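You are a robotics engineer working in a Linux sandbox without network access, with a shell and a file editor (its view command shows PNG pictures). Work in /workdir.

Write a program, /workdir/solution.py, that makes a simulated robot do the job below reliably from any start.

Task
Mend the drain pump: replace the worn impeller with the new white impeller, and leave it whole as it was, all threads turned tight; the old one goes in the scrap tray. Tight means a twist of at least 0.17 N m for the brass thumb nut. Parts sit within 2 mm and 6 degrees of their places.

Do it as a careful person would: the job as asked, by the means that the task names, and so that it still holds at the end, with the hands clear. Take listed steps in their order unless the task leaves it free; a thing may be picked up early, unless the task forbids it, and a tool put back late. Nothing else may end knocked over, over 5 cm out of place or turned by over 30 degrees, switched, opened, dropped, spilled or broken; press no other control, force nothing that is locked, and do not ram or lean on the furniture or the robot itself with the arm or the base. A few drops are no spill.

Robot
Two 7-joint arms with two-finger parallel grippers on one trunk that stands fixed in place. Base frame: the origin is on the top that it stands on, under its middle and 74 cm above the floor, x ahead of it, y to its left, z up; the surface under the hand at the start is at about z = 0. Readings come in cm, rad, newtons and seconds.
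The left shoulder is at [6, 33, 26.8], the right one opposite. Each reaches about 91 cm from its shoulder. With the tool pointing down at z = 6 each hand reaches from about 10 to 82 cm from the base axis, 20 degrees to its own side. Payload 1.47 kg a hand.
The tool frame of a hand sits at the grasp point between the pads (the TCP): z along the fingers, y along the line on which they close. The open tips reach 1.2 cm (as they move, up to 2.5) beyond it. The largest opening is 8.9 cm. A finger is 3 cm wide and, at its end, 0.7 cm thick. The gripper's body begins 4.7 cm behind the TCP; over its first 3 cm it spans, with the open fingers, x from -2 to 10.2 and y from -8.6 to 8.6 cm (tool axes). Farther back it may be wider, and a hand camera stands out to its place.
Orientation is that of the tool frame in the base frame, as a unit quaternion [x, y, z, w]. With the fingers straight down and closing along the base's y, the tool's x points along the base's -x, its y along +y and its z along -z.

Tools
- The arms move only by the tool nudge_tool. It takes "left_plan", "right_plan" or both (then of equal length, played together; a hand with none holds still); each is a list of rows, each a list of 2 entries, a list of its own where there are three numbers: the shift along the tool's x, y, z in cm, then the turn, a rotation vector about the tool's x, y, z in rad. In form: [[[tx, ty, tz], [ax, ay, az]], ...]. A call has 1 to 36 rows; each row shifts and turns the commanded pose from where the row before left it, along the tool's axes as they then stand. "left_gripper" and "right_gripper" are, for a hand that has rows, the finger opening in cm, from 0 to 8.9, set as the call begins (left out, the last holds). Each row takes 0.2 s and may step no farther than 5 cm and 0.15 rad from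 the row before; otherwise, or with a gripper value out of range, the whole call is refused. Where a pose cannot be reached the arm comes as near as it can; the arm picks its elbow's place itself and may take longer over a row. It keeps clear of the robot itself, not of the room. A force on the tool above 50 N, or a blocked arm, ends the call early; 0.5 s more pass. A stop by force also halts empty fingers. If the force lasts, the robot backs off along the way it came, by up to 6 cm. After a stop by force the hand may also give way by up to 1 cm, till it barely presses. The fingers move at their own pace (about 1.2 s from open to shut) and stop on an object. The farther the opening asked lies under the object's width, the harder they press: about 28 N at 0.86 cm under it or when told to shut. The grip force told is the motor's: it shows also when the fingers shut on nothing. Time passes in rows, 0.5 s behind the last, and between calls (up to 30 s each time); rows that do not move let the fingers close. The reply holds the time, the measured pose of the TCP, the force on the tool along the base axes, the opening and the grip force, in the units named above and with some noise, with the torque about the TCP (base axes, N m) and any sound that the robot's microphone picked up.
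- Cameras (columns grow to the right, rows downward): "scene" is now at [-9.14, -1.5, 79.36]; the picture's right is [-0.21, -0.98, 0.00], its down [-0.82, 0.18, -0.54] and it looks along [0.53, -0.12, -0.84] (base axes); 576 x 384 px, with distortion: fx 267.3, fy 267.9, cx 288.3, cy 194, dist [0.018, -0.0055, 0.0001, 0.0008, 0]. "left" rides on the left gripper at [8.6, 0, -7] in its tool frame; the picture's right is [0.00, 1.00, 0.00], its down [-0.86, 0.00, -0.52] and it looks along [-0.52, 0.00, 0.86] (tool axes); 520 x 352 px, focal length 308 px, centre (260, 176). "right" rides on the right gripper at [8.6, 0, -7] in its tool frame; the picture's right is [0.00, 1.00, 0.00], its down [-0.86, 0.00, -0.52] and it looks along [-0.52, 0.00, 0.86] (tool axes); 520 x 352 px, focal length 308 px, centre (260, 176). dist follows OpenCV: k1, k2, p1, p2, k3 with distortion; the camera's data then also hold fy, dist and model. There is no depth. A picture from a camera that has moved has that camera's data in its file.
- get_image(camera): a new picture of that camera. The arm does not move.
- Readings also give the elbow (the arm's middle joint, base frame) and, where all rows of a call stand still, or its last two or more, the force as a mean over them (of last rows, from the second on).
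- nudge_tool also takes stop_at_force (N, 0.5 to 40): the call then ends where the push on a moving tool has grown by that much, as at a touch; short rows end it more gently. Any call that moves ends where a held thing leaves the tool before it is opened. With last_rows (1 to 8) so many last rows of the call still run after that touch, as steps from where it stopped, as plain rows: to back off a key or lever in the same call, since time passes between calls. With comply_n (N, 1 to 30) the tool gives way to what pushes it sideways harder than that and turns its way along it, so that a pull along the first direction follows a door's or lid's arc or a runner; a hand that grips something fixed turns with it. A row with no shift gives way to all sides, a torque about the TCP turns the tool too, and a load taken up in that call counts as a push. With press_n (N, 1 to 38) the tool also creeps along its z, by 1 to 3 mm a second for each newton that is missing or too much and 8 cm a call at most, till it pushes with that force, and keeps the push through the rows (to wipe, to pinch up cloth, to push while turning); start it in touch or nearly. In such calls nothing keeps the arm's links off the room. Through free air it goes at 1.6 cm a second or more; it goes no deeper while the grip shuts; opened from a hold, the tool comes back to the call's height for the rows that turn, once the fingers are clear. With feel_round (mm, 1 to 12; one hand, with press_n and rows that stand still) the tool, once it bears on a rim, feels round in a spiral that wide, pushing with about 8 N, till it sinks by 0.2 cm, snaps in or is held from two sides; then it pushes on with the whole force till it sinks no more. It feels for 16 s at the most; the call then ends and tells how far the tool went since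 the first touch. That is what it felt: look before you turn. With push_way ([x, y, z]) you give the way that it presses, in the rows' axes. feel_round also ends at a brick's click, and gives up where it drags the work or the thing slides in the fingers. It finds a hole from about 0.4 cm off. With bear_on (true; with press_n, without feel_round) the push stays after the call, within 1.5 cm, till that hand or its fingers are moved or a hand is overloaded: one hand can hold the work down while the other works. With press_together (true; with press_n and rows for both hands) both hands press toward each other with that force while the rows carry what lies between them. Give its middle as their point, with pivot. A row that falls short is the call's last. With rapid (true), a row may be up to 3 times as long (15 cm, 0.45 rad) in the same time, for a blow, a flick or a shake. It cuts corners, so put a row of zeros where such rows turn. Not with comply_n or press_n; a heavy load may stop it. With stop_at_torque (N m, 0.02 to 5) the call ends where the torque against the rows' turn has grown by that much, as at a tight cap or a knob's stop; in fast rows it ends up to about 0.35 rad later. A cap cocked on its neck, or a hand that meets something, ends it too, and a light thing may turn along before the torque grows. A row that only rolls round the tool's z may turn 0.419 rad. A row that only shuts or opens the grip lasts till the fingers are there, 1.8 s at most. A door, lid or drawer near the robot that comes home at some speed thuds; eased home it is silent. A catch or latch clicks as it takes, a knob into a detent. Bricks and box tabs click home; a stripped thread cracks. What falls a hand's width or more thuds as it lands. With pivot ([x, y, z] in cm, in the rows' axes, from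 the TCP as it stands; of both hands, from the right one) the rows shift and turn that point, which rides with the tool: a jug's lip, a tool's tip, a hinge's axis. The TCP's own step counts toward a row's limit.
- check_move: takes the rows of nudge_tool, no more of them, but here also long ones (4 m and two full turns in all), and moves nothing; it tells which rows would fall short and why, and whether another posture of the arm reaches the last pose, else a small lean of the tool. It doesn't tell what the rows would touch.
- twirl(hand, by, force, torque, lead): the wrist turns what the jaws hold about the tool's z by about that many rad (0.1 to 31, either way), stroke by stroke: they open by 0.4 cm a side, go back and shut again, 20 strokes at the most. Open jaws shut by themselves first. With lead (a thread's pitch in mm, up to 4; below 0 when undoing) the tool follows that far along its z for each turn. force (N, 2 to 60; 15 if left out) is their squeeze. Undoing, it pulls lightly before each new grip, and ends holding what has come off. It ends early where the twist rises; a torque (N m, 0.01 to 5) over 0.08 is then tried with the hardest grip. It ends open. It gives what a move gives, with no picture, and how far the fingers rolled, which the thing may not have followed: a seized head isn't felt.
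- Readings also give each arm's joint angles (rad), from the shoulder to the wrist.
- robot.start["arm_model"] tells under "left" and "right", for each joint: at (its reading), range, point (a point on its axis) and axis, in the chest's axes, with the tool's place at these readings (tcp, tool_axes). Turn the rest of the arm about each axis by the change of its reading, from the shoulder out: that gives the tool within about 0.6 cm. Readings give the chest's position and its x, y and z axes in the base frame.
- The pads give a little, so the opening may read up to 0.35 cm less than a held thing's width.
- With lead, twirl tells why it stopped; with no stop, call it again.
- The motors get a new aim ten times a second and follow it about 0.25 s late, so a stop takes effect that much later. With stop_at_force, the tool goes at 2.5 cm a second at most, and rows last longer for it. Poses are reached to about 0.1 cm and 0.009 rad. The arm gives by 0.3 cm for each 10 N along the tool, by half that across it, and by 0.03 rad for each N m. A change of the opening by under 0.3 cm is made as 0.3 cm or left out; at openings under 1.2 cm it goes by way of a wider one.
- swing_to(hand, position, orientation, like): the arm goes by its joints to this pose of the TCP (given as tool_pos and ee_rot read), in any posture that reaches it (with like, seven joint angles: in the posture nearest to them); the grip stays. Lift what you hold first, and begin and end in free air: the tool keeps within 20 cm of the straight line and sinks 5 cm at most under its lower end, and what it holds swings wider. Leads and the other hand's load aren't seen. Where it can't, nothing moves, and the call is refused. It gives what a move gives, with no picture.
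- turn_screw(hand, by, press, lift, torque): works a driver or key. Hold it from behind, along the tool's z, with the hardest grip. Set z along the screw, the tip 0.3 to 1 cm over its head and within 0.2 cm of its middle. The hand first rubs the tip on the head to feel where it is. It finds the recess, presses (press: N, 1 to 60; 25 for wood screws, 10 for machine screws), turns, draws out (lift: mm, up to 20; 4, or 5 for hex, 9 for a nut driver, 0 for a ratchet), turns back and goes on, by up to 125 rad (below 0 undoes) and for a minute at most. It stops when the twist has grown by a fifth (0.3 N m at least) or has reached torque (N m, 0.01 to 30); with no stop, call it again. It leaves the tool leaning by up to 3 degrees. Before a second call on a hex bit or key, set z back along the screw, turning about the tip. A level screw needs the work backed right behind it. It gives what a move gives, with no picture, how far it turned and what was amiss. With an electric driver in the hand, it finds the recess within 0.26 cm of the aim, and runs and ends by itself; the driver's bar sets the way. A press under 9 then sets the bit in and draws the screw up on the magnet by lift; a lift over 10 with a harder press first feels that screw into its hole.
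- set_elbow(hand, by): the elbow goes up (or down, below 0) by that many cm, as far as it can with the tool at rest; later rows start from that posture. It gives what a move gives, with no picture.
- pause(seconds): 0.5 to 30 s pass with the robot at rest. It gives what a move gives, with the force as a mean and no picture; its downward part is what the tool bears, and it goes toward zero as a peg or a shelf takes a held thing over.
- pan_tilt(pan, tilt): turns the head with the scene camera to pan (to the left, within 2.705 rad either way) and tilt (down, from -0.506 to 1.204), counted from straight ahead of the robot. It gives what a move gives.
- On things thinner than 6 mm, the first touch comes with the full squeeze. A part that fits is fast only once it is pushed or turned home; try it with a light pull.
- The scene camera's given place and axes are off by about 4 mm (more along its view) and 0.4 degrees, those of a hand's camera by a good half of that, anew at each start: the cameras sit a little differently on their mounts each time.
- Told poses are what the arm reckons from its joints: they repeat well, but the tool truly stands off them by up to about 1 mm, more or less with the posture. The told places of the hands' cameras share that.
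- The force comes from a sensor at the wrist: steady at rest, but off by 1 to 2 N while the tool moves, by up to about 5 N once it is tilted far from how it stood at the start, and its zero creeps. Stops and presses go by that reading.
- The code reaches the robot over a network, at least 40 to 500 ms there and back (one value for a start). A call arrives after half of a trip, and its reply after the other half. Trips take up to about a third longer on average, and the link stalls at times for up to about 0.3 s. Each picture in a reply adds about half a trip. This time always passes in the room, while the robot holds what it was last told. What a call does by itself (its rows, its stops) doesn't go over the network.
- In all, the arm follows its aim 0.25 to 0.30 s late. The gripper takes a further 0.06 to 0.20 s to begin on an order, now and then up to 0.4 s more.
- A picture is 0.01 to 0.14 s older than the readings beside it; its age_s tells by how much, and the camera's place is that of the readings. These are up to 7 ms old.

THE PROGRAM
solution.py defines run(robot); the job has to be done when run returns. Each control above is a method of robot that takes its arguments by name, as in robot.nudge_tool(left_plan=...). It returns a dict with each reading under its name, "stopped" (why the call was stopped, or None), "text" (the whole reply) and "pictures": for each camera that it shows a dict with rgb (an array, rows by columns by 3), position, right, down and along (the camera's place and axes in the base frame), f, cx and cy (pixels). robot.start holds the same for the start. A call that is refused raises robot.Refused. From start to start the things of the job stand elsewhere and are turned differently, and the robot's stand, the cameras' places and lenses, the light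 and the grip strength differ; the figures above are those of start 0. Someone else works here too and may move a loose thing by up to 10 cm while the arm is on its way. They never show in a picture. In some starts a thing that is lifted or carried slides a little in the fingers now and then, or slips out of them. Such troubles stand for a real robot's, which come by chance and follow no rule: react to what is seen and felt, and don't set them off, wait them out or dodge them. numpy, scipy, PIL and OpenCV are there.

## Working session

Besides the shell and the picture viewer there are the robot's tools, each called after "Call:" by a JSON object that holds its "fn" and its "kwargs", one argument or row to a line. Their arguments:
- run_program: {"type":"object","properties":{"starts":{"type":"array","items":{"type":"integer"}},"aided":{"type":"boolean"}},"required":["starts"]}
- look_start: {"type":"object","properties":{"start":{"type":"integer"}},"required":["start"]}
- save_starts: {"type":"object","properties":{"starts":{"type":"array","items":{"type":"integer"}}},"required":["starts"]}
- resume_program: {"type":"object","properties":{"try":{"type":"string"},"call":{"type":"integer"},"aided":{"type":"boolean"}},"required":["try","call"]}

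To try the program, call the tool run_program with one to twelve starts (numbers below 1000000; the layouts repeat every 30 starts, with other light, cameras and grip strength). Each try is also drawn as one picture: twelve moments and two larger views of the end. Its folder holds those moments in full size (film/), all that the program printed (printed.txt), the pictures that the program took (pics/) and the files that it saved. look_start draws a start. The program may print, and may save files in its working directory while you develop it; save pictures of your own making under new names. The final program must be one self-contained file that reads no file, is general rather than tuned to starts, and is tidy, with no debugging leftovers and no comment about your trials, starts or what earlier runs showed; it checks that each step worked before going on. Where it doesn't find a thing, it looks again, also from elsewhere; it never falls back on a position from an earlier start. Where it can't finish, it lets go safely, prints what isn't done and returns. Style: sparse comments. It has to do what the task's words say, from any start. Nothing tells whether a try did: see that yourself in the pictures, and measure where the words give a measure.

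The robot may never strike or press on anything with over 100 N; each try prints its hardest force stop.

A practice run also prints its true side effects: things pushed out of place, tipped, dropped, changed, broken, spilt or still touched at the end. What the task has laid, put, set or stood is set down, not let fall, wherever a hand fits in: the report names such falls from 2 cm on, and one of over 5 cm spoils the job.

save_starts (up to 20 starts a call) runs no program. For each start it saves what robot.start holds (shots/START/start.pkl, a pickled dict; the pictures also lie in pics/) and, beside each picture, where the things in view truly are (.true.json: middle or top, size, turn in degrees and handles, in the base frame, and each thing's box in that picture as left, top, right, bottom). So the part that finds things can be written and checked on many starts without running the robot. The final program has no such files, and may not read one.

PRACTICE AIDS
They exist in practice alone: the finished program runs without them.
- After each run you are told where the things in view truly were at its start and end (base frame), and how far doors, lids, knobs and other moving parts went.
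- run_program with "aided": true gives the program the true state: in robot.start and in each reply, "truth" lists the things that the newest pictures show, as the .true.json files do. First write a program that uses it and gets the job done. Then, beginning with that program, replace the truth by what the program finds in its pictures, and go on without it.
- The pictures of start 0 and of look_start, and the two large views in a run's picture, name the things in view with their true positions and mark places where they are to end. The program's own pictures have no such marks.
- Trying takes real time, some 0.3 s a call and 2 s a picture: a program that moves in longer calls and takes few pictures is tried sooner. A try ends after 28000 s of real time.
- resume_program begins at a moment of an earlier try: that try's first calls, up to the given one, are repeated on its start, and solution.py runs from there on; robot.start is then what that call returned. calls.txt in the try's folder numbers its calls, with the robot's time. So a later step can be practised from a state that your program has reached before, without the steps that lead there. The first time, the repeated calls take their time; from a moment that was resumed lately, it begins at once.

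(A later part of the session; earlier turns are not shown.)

View /workdir/v/a.png

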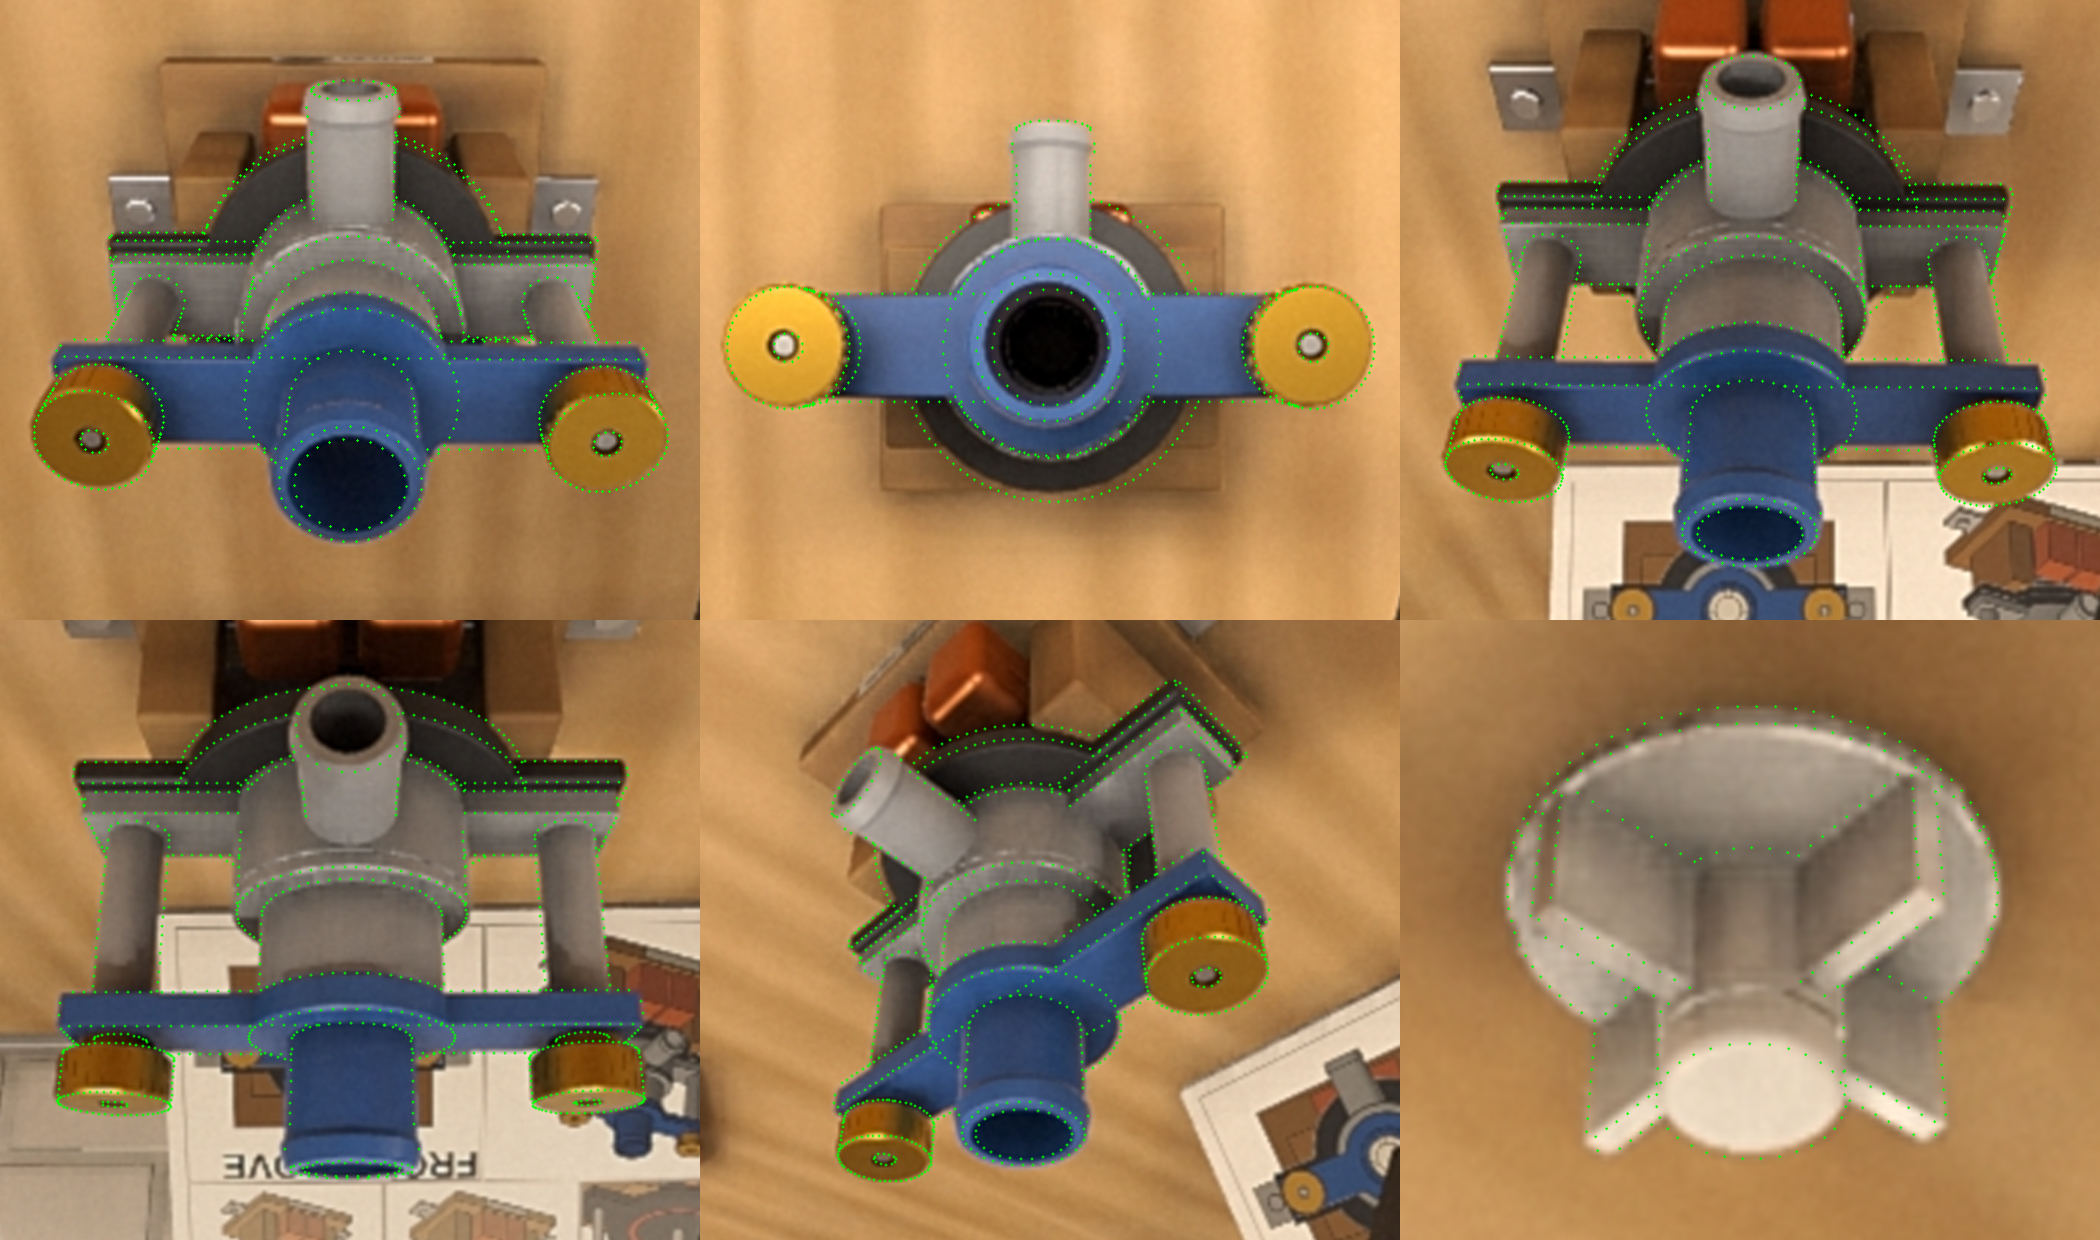

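```bash
cd /workdir; ls; ls dev runs; cat dev/vis.py
```

```text
dev
pics
runs
shots
solution.py
start0
v
dev:
base.py
mont.py
shapes.py
t1.py
t2.py
vis.py

runs:
002_start1
004_start1
005_start1
006_start1
007_start1
008_start1
009_start1
010_start1
011_start1
012_start1
013_start1
014_start1
015_start1
016_start1
017_start2
018_start2
import numpy as np
import cv2
from scipy.spatial.transform import Rotation as Rot

X, Y, Z = np.eye(3)


def rot(v):
    return cv2.Rodrigues(np.asarray(v, float))[0]


def rotvec(R):
    return Rot.from_matrix(R).as_rotvec()


def wrap(a, period=2 * np.pi):
    return (a + period / 2) % period - period / 2


def pose(p=(0, 0, 0), R=np.eye(3)):
    T = np.eye(4)
    T[:3, :3], T[:3, 3] = R, p
    return T


def upright(p, yaw):
    return pose(p, rot(Z * yaw))


def move(T, P):
    return np.asarray(P) @ T[:3, :3].T + T[:3, 3]


inv = np.linalg.inv


class Rod:
    """A solid cylinder from a to b."""

    def __init__(self, a, b, r, ends=(0, 1)):
        self.a, self.r, self.ends = np.array(a, float), r, ends
        self.h = np.linalg.norm(np.subtract(b, a))
        self.w = np.subtract(b, a) / self.h
        self.u = np.cross(Y, self.w)
        self.v = np.cross(self.w, self.u)
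        self.corners = np.vstack([self.ring(r, h, 24)[0] for h in (0, self.h)])

    def ring(self, r, h, n):
        t = (np.arange(n)[:, None] + 0.5) * 2 * np.pi / n
        return (self.a + h * self.w + r * (np.cos(t) * self.u + np.sin(t) * self.v),
                np.cos(t) * self.v - np.sin(t) * self.u)

    def edges(self, eye, gap):
        n = max(10, int(2 * np.pi * self.r / gap))
        out = [self.ring(self.r, e * self.h, n) for e in self.ends]
        d = eye - self.a
        du, dv = d @ self.u, d @ self.v
        if np.hypot(du, dv) > 1.05 * self.r:
            for side in (-1, 1):
                t = np.arctan2(dv, du) + side * np.arccos(self.r / np.hypot(du, dv))
                p = self.a + self.r * (np.cos(t) * self.u + np.sin(t) * self.v)
                out.append(line(p, p + self.h * self.w, gap))
        return out

    def holds(self, P):
        q = (P - self.a) @ np.c_[self.u, self.v, self.w]
        return (np.hypot(q[:, 0], q[:, 1]) < self.r + SKIN) & (abs(q[:, 2] - self.h / 2) < self.h / 2 + SKIN)

    def span(self, P, D):
        B = np.c_[self.u, self.v, self.w]
        p, d = (P - self.a) @ B, D @ B
        a = (d[:, :2] ** 2).sum(1) + 1e-12
        b = (p[:, :2] * d[:, :2]).sum(1)
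        root = np.sqrt(np.maximum(b * b - a * ((p[:, :2] ** 2).sum(1) - (self.r - SKIN) ** 2), 0))
        t = (np.array([[SKIN], [self.h - SKIN]]) - p[:, 2]) / (d[:, 2] + 1e-12)
        return np.maximum((-b - root) / a, t.min(0)), np.minimum((-b + root) / a, t.max(0))


class Box:
    """A solid box between two corners."""

    def __init__(self, lo, hi, drawn=True):
        self.lo, self.hi, self.drawn = np.minimum(lo, hi), np.maximum(lo, hi), drawn
        self.corners = np.array([np.where([i & 1, i & 2, i & 4], self.hi, self.lo) for i in range(8)])

    def edges(self, eye, gap):
        return [line(self.corners[i], self.corners[i | b], gap)
                for i in range(8) for b in (1, 2, 4) if self.drawn and not i & b]

    def holds(self, P):
        return ((P > self.lo - SKIN) & (P < self.hi + SKIN)).all(1)

    def span(self, P, D):
        t = (np.array([self.lo + SKIN, self.hi - SKIN])[:, None] - P) / (D + 1e-12)
        return t.min(0).max(1), t.max(0).min(1)


SKIN = 0.01


def line(a, b, gap):
    length = np.linalg.norm(b - a)
    n = int(length / gap - 0.3)
    s = (np.arange(n)[:, None] + 1) / (n + 1)
    return a + s * (b - a), np.tile((b - a) / length, (n, 1))


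def post(r, z0, z1, y=0.0, ends=(0, 1)):
    return Rod((0, y, z0), (0, y, z1), r, ends)


def slab(x, y, z0, z1):
    return Box((-x / 2, -y / 2, z0), (x / 2, y / 2, z1))


def ring(r, z, y=0.0):
    return post(r, z, z + 1, y).ring(r, 0, max(12, int(r * 24)))


def hidden(solids, P, eye):
    D = eye - P
    out = np.zeros(len(P), bool)
    for s in solids:
        t0, t1 = s.span(P, D)
        out |= np.minimum(t1, 1) > np.maximum(t0, 0) + 1e-5
    return out


class Shape:
    def __init__(self, solids, rings=(), gap=0.25):
        self.solids, self.rings, self.gap = solids, list(rings), gap
        self.corners = np.vstack([s.corners for s in solids])

    def edges(self, eye):
        P, D, owner = self.samples(eye)
        seen = ~hidden(self.solids, P, eye)
        for k, s in enumerate(self.solids):
            seen &= ~(s.holds(P) & (owner != k) & (owner >= 0))
        return P[seen], D[seen]

    def samples(self, eye):
        parts = [(*e, np.full(len(e[0]), k)) for k, s in enumerate(self.solids) for e in s.edges(eye, self.gap)]
        parts += [(*e, np.full(len(e[0]), -1)) for e in self.rings]
        return [np.concatenate(a) for a in zip(*parts)]


def tip(opening):
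    return np.sqrt(5.5 ** 2 - (opening / 2 - 0.9) ** 2) - 2.98


def fingers(opening):
    out, end, w = [], tip(opening), opening / 2
    for s in (-1, 1):
        out += [Box((-1.6, s * (w - 0.03), end + 0.1), (1.6, s * (w + 0.85), end - 2.0)),
                Box((-1.6, s * (w - 0.03), end - 1.5), (1.6, s * (w + 1.5), end - 6.0)),
                Box((-1.7, s * (w + 0.2), end - 3.9), (2.1, s * (w + 2.6), end - 7.0)),
                Box((-1.7, s * (w + 0.2), end - 4.9), (2.1, s * (w + 5.0), end - 8.0))]
    return out


class View:
    """A picture with its camera; a hand's view also knows the tool and the fingers."""

    def __init__(self, pic, camera=None, tool=None, opening=None):
        self.rgb = np.asarray(pic['rgb'], np.float32)
        self.f = np.array([pic['f'], pic.get('fy', pic['f'])])
        self.c = np.array([pic['cx'], pic['cy']]) - 0.5
        self.k = pic.get('dist', [0, 0])[:2]
        told = pose(pic['position'], np.c_[pic['right'], pic['down'], pic['along']])
        self.camera = told if camera is None else camera
        self.tool, self.opening = tool, opening
        self.tone = cv2.GaussianBlur(self.rgb, (0, 0), 0.7)

    def project(self, P):
        q = move(inv(self.camera), P)
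        n = q[..., :2] / np.maximum(q[..., 2:], 0.5)
        r2 = np.minimum((n * n).sum(-1, keepdims=True), 3)
        return self.c + self.f * n * (1 + r2 * (self.k[0] + r2 * self.k[1]))

    def ground(self, uv, z=0.0):
        d = (np.asarray(uv) - self.c) / self.f
        r2 = (d * d).sum(-1, keepdims=True)
        d = d / (1 + r2 * (self.k[0] + r2 * self.k[1]))
        d = np.concatenate([d, np.ones_like(r2)], -1) @ self.camera[:3, :3].T
        eye = self.camera[:3, 3]
        return eye + d * (z - eye[2]) / np.minimum(d[..., 2:], -1e-3)

    def inside(self, uv, margin=3):
        return ((uv > margin) & (uv < np.array(self.rgb.shape[1::-1]) - 1 - margin)).all(-1)

    def blocked(self, P, others=()):
        eye, out = self.camera[:3, 3], np.zeros(len(P), bool)
        screens = [(s.solids, T) for s, T in others]
        if self.tool is not None:
            screens.append((fingers(self.opening), self.tool))
        for solids, T in screens:
            out |= hidden(solids, move(inv(T), P), move(inv(T), eye))
        return out

    def outline(self, shape, T, others=()):
        """The shape's visible edge points, with their pixels and the normals there."""
        P, D = shape.edges(move(inv(T), self.camera[:3, 3]))
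        W = move(T, P)
        uv = self.project(W)
        t = self.project(move(T, P + 0.01 * D)) - uv
        size = np.linalg.norm(t, axis=1)
        keep = self.inside(uv) & ~self.blocked(W, others) & (size > 0.03)
        return P[keep], uv[keep], (t[keep] / size[keep, None])[:, ::-1] * [1, -1]

    def contrast(self, uv, n, offsets):
        q = (uv[:, None] + offsets[:, None] * n[:, None]).astype(np.float32)
        t = (n[:, None, ::-1] * [1, -1]).astype(np.float32)
        return sum(cv2.remap(self.tone, q + s * t, None, cv2.INTER_LINEAR, borderMode=cv2.BORDER_REPLICATE)
                   for s in (-1, 0, 1)) / 3

    def find_edges(self, uv, n, reach):
        """How far along each normal the likeliest edge lies, and how strong it is."""
        s = np.arange(-reach - 1.5, reach + 1.6, 0.5)
        c = self.contrast(uv, n, s)
        g = np.linalg.norm(c[:, 2:] - c[:, :-2], axis=2)
        s, mid = s[2:-2], g[:, 1:-1]
        peak = (mid >= g[:, :-2]) & (mid > g[:, 2:])
        strength = peak * mid / (c[:, 2:-2].mean(2) + 30)
        merit = strength / (strength + 0.08) * np.exp(-(s / reach) ** 2)
        i, k = merit.argmax(1), np.arange(len(uv))
        a, b, c = g[k, i], g[k, i + 1], g[k, i + 2]
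        shift = np.clip(0.25 * (a - c) / np.minimum(a - 2 * b + c, -1e-6), -0.25, 0.25)
        return s[i] + shift, strength[k, i]


def adjust(scene, prior, reaches=(6, 4, 3, 2, 1.5, 1.5)):
    """Fit the numbers x of scene(x), a list of (view, shape, pose, others), to the pictures' edges."""
    prior = np.asarray(prior, float)
    x = np.zeros(len(prior))
    for reach in reaches:
        marks = []
        for view, shape, T, others in scene(x):
            P, uv, n = view.outline(shape, T, others)
            d, g = view.find_edges(uv, n, reach) if len(P) else (np.zeros(0), np.zeros(0))
            marks.append((P, uv + d[:, None] * n, n, g))

        def miss(x):
            return np.concatenate([((view.project(move(T, P)) - uv) * n).sum(1)
                                   for (view, _, T, _), (P, uv, n, _) in zip(scene(x), marks)])

        g = np.concatenate([m[3] for m in marks])
        r0 = miss(x)
        J = np.array([(miss(x + e * 1e-4) - r0) * 1e4 for e in np.eye(len(x))]).T
        step = np.zeros(len(x))
        for _ in range(5):
            r = r0 + J @ step
            w = g * g / (g * g + 0.06 ** 2) / (1 + (r / (0.3 * reach)) ** 2) ** 2
            step = -np.linalg.solve(J.T @ (w[:, None] * J) + np.diag(prior ** -2), J.T @ (w * r0) + x * prior ** -2)
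        x = x + step
    match = g * g / (g * g + 0.05 ** 2) * np.exp(-(r / 0.9) ** 2)
    return x, match.sum() / (len(match) + 5)
```

```bash
cd /workdir; cat dev/shapes.py; cat dev/t2.py; cat dev/base.py
```

```text
from vis import *
D = dict(nr=1.25, nb=0.6, nz=0.4, nt=1.5, nh=0.3,
 lr0=1.75, lz0=0.6, lz1=1.4, lr=2.4, lw=2.4, ll=13.0, sr=1.4, br=1.5, bz0=3.7, bz1=4.2, st=4.4, sb=1.1, lh=0.38,
 hr=2.8, hz=2.9, nk=2.2, ht=5.2, hb=1.8, hw=2.2, hl=13.0, hbz=0.6, vr=0.75, vb=0.35, orr=1.0, oz=1.5, ox=5.9, obr=1.1, ob0=5.1,
 ir=2.1, iz=0.2, ih=0.75, it=2.3, vt=0.26, vz=1.6, vl=4.2,
 pr=4.4, pz0=6.2, pz=6.8, ew=3.0, el=13.4, r0=2.65, r1=3.0, tr=0.28, tz=14.1, S=5.4, ar=0.3, az=8.5)
def shapes(d):
    class o: pass
    o.__dict__; v = type('v', (), d)
    S = v.S
    return dict(
     nut=Shape([post(v.nb, 0, v.nz, ends=(0,)), post(v.nr, v.nz, v.nt)], [ring(v.nh, v.nt)], 0.15),
     lid=Shape([post(v.lr0, 0, v.lz0, ends=(0,)), post(v.lr, v.lz0, v.lz1), slab(v.lw, v.ll, v.lz0, v.lz1), post(v.sr, v.lz1, v.st), post(v.br, v.bz0, v.bz1, ends=())],
               [ring(v.sb, v.st), ring(v.lh, v.lz1, S), ring(v.lh, v.lz1, -S)]),
     housing=Shape([post(v.hr, 0, v.hz), post(v.nk, v.hz, v.ht), slab(v.hw, v.hl, 0, v.hbz), post(v.vr, v.hbz, v.ht, S), post(v.vr, v.hbz, v.ht, -S),
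                    Rod((-2, 0, v.oz), (-v.ox, 0, v.oz), v.orr, (1,)), Rod((-v.ob0, 0, v.oz), (-v.ox + 0.2, 0, v.oz), v.obr, ())],
                   [ring(v.hb, v.ht), ring(v.vb, v.ht, S), ring(v.vb, v.ht, -S)]),
     impeller=Shape([post(v.ir, 0, v.iz), post(v.ih, v.iz, v.it), slab(v.vt, v.vl, v.iz, v.vz), slab(v.vl, v.vt, v.iz, v.vz)], [], 0.15),
     base=Shape([post(v.pr, v.pz0, v.pz), slab(v.ew, v.el, v.pz0, v.pz), post(v.tr, v.pz, v.tz, S, (1,)), post(v.tr, v.pz, v.tz, -S, (1,)), post(v.ar, v.pz, v.az, 0, (1,))], [ring(v.r0, v.pz), ring(v.r1, v.pz)]))
def draw(view, items, box=None, sc=3):
    im = cv2.resize(view.rgb.astype(np.uint8), None, fx=sc, fy=sc, interpolation=cv2.INTER_CUBIC)
    U = []
    for k, (s, T) in enumerate(items):
        P, uv, n = view.outline(s, T, [it for j, it in enumerate(items) if j != k]); U.append(uv)
        for u in uv: cv2.circle(im, tuple(np.round((u + 0.5) * sc - 0.5).astype(int)), 1, (0, 255, 0), -1)
    U = np.vstack(U)
    if box and len(U):
        c = ((U.min(0) + U.max(0)) / 2 * sc)
        im = cv2.getRectSubPix(im, box, tuple(map(float, c)))
    return im
def save(path, ims, cols):
    h = max(i.shape[0] for i in ims); w = max(i.shape[1] for i in ims)
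    M = np.zeros((h * ((len(ims) + cols - 1) // cols), w * cols, 3), np.uint8)
    for k, i in enumerate(ims): M[k // cols * h:][:i.shape[0], k % cols * w:][:, :i.shape[1]] = i
    cv2.imwrite(path, M[..., ::-1])
def load(path, opening=None):
    import json
    p = json.load(open(path + '.json')); p['rgb'] = cv2.imread(path + '.png')[..., ::-1]
    v = View(p)
    if opening is not None:
        v.tool = v.camera @ inv(MOUNT); v.opening = opening
    return v
a = np.array([-0.5173, 0, 0.8558])
MOUNT = pose((8.58, 0, -7.055), np.c_[Y, np.cross(a, Y), a])
import sys; sys.path.insert(0,'dev')
from shapes import *
c=np.array([36.8,-5,0])
# poses: name -> (p, yaw, free dofs)
PO=dict(base=(c,0,'xyw'),hous=(c+[0,0,6.8],0,'xyw'),lid=(c+[0,0,11.4],0,'xyw'),n1=(c+[0,5.4,12.8],0,'xy'),n2=(c+[0,-5.4,12.8],0,'xy'),
 imp=((23.6,12.8,0),np.radians(99),'xyw'),old=(c+[0,0,6.8],0,'xyw'),lidT=((41.9,15.9,0),np.radians(-4),'xyw'),housT=((20.05,-2,0),0,'xyw'),nT1=((34,10,0),0,'xy'),nT2=((33.9,16,0),0,'xy'),
 lidH=(c+[0,0,15.7],0,'xyzuvw'),housH=(c+[0,0,16.1],0,'xyzuvw'),impG=((23.55,12.8,0),np.radians(99),'xyw'),new=(c+[0,0,6.8],0,'xyw'))
K=dict(base='base',hous='housing',lid='lid',n1='nut',n2='nut',imp='impeller',old='impeller',lidT='lid',housT='housing',nT1='nut',nT2='nut',lidH='lid',housH='housing',impG='impeller',new='impeller')
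full=['base','hous','lid','n1','n2']
L=[(f'005_start1/pics/{n}',8.88,full) for n in ('003','006','008','010','013','015','018')]+[(f'005_start1/pics/{n}',8.88,['imp']) for n in ('022','024','026')]
L+=[('009_start1/pics/041',4.6,['base','hous','lid','nT1','nT2']),('009_start1/pics/044',3.0,['base','hous','lid']),('009_start1/pics/046',3.0,['base','hous','lidH']),('009_start1/pics/053',4.6,['lidT']),('009_start1/pics/056',5.6,['base','hous','lidT','nT1']),('009_start1/pics/061',4.4,['base','housH']),('009_start1/pics/066',5.6,['housT','imp'])]
L+=[(f'012_start1/pics/{n}',5.6,['base','nT1','lidT','housT']) for n in ('117','119','121','123','125')]+[('012_start1/pics/130',5.4,['imp','nT1']),('012_start1/pics/133',4.2,['impG'])]
L+=[('006_start1/pics/034',3.6,full),('006_start1/pics/040',3.6,full)]
V=[load('runs/'+p+'_left',w) for p,w,_ in L]; told=[v.camera for v in V]
names=[('cam',i) for i in range(6)]+[(k,a) for k in PO for a in PO[k][2]]+[('d',k) for k in D]+[('v%d'%j,i) for j in range(len(V)) for i in range(3)]
prior=np.array([.3]*3+[.005]*3+[{'x':.1,'y':.1,'z':.1,'u':.03,'v':.03,'w':.03}[a] for k in PO for a in PO[k][2]]+[0.001 if k in('S','pz') else 0.1 for k in D]+[0.01]*(3*len(V)))
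def build(x):
    g=dict(zip(names,x))
    S=shapes({k:D[k]+g['d',k] for k in D})
    T={k:pose(np.array(p)+[g.get((k,a),0) for a in 'xyz'],rot([g.get((k,'u'),0),g.get((k,'v'),0),0])@rot(Z*(y+g.get((k,'w'),0)))) for k,(p,y,_) in PO.items()}
    for j,(v,t) in enumerate(zip(V,told)): v.camera=pose([g['v%d'%j,i] for i in range(3)])@t@pose(x[:3],rot(x[3:6]))
    return S,T
x=np.zeros(len(names)); x[:3]=[.22,.1,-.21]
for reach in (4,3,2,2,1.5,1.5,1.5):
    S,T=build(x); marks=[]
    for v,(_,_,ks) in zip(V,L):
        for k in ks:
            s=S[K[k]]; eye=move(inv(T[k]),v.camera[:3,3])
            P,uv,n=v.outline(s,T[k],[(S[K[o]],T[o]) for o in ks if o!=k])
            if not len(P): continue
            A=s.samples(eye)[0]; idx=np.argmin(((P[:,None]-A[None])**2).sum(2),1)
            d,g=v.find_edges(uv,n,reach); marks.append((v,k,eye,idx,uv+d[:,None]*n,n,g,len(A)))
    def miss(x):
        S,T=build(x); out=[]
        for v,k,eye,idx,uv,n,g,N in marks:
            A=S[K[k]].samples(eye)[0]
            out.append(((v.project(move(T[k],A[idx]))-uv)*n).sum(1) if len(A)==N else np.full(len(idx),np.nan))
        return np.concatenate(out)
    r0=miss(x); J=np.nan_to_num(np.array([(miss(x+e*1e-5)-r0)*1e5 for e in np.eye(len(x))]).T); J[abs(J)>3000]=0
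    g=np.concatenate([m[6] for m in marks]); step=np.zeros(len(x))
    for _ in range(6):
        r=r0+J@step; w=g*g/(g*g+.06**2)/(1+(r/(.3*reach))**2)**2
        step=-np.linalg.solve(J.T@(w[:,None]*J)+np.diag(prior**-2.),J.T@(w*r0)+x*prior**-2.)
    x=x+step; print(reach,np.mean(g*g/(g*g+.05**2)*np.exp(-(r/.9)**2)))
g=dict(zip(names,x))
print('cam',np.round(x[:6],4))
print({k:round(float(D[k]+g['d',k]),3) for k in D})
print({k:[round(float(g[k,a]),3) for a in PO[k][2]] for k in PO})
S,T=build(x)
save('v/a.png',[draw(V[j],[(S[K[k]],T[k]) for k in ks],(700,620),sc) for j,ks,sc in ((9,['imp'],6),(12,['lidH'],2),(15,['housH'],2),(18,['base'],2),(23,['impG'],5),(25,['n1'],6))],3)
import numpy as np
import cv2
from scipy.spatial.transform import Rotation as Rot

DOWN = Rot.from_quat([0, 1, 0, 0])

def rz(a):
    return Rot.from_rotvec([0, 0, a])

def wrap(a):
    return (a + np.pi) % (2 * np.pi) - np.pi

def tip(w):
    s = (w - 1.797) / 11
    return 1.2 + 5.5 * np.sqrt(1 - s * s) - 4.204

class Hand:
    def __init__(self, robot, name, st):
        self.robot, self.name = robot, name
        self.side = 1 if name == 'left' else -1
        self.read(st); self.sync()
    def read(self, r):
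        self.last = r
        self.p = np.array(r[self.name + '_tool_pos'], float)
        self.R = Rot.from_quat(r[self.name + '_ee_rot'])
    def split(self, R):
        q = (R * DOWN.inv()).as_quat()
        yaw = 2 * np.arctan2(q[2], q[3])
        j = self.last[self.name + '_joint angles']
        est = self.side * (j[6] + np.pi - j[0] - j[2])
        yaw = est + wrap(yaw - est)
        return yaw, ((rz(yaw) * DOWN).inv() * R).as_rotvec()
    def sync(self):
        self.cp = self.p.copy(); self.yaw, self.lean = self.split(self.R)
    def pose(self, yaw, lean):
        return rz(yaw) * DOWN * Rot.from_rotvec(lean)
    def go(self, p=None, yaw=None, lean=None, grip=None, step=4.0, hold=0, **kw):
        p = self.cp if p is None else np.array(p, float)
        yaw = self.yaw if yaw is None else yaw
        lean = self.lean if lean is None else np.array(lean, float)
        n = max(1, int(np.ceil(np.linalg.norm(p - self.cp) / step)), int(np.ceil((abs(yaw - self.yaw) + np.linalg.norm(lean - self.lean)) / 0.14)))
        rows = []
        Rc = self.pose(self.yaw, self.lean)
        for i in range(1, n + 1):
            s = i / n
            Rn = self.pose(self.yaw + s * (yaw - self.yaw), self.lean + s * (lean - self.lean))
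            rows.append([Rc.inv().apply((p - self.cp) / n).tolist(), (Rc.inv() * Rn).as_rotvec().tolist()])
            Rc = Rn
        rows += [[[0, 0, 0], [0, 0, 0]]] * hold
        for i in range(0, len(rows), 36):
            a = {self.name + '_plan': rows[i:i + 36]}
            if grip is not None: a[self.name + '_gripper'] = grip
            r = self.robot.nudge_tool(**a, **kw)
            self.read(r)
            if r['stopped']: break
        if r['stopped'] or 'press_n' in kw:
            self.sync()
        else:
            self.cp, self.yaw, self.lean = p, yaw, lean
        return r
    def grip(self, w):
        return self.go(grip=w)
    def twirl(self, **kw):
        r = self.robot.twirl(hand=self.name, **kw); self.read(r); self.sync(); return r
    def show(self, tag, things=()):
        r = self.last; n = self.name
        y, l = self.split(self.R)
        print(tag, 't', r['time_s'], 'p', r[n + '_tool_pos'], 'yaw %.3f' % y, 'lean', np.round(l[:2], 3), 'F', r[n + '_force'], 'T', r[n + '_torque'], 'w', r[n + '_gripper_width'], r[n + '_grasp_force'], 'j7', r[n + '_joint angles'][6])
        std = ('time_s', 'left_', 'right_', 'chest', 'head', 'left j', 'right j')
        for l in r['text'].split('\n'):
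            if not l.startswith(std): print('   >', l)
        for t in r.get('truth', []):
            if any(k in t['name'] for k in things): print('      ', t['name'], t.get('centre'), t.get('size'), 'yaw', t.get('yaw'), 'tilt', t.get('tilt'), t.get('foot_top_z'))
    def pic(self):
        return self.robot.get_image(camera=self.name)
    def level(self):
        self.go(lean=[0, 0, 0])
    def put(self, xy, z, yaw, opening, things=()):
        self.go([*xy, self.cp[2]], yaw=yaw, lean=[0, 0, 0])
        self.go([*xy, z + 0.8])
        r = self.go([*xy, z - 0.6], step=0.15, stop_at_force=3); self.show('set', things)
        assert r['stopped']
        self.grip(opening); self.go(self.cp + [0, 0, 5], step=1.5); self.show('up', things)
    def view(self, target, dist, yaw, el):
        lean = [0, (np.radians(el) - np.arccos(0.5167)), 0]
        R = self.pose(yaw, lean)
        along = R.apply([-0.5167, 0, 0.8562])
        p = np.array(target) - dist * along - R.apply([8.6, 0, -7])
        self.go(p, yaw, lean)
        return self.pic()
```

```bash
cd /workdir; sed -i "s#009_start1/pics/066#009_start1/pics/068#" dev/t2.py; time python dev/t2.py
```

```text
4 0.6580291694436905
3 0.7307404823590758
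2 0.7379254583970505
2 0.7385898288056649
1.5 0.7363309151285954
1.5 0.7356900707709855
1.5 0.7354445471518432
cam [ 0.202   0.1638 -0.0734  0.0017  0.0018 -0.0014]
{'nr': 1.259, 'nb': 0.678, 'nz': 0.46, 'nt': 1.428, 'nh': 0.305, 'lr0': 1.73, 'lz0': 0.645, 'lz1': 1.359, 'lr': 2.376, 'lw': 2.187, 'll': 12.968, 'sr': 1.434, 'br': 1.561, 'bz0': 3.7, 'bz1': 4.2, 'st': 4.408, 'sb': 1.169, 'lh': 0.46, 'hr': 2.9, 'hz': 2.913, 'nk': 2.198, 'ht': 5.157, 'hb': 1.895, 'hw': 2.195, 'hl': 12.999, 'hbz': 0.642, 'vr': 0.69, 'vb': 0.376, 'orr': 1.057, 'oz': 1.419, 'ox': 5.865, 'obr': 1.141, 'ob0': 5.1, 'ir': 2.098, 'iz': 0.226, 'ih': 0.729, 'it': 2.219, 'vt': 0.292, 'vz': 1.578, 'vl': 4.179, 'pr': 4.175, 'pz0': 6.169, 'pz': 6.8, 'ew': 2.878, 'el': 13.241, 'r0': 2.51, 'r1': 2.874, 'tr': 0.278, 'tz': 14.088, 'S': 5.4, 'ar': 0.19, 'az': 8.506}
{'base': [0.003, -0.051, 0.0], 'hous': [0.025, -0.047, 0.001], 'lid': [0.009, -0.055, 0.0], 'n1': [0.011, -0.058], 'n2': [0.005, -0.042], 'imp': [0.043, -0.073, 0.007], 'old': [0.0, 0.0, 0.0], 'lidT': [-0.024, -0.027, -0.002], 'housT': [0.02, -0.052, -0.002], 'nT1': [0.065, -0.023], 'nT2': [0.049, -0.039], 'lidH': [-0.009, -0.046, -0.017, -0.0, -0.002, 0.001], 'housH': [0.051, -0.035, -0.004, 0.002, -0.003, 0.003], 'impG': [0.0, -0.076, 0.001], 'new': [0.0, 0.0, 0.0]}
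real	1m4.906s
user	1m6.021s
sys	0m0.363s
```

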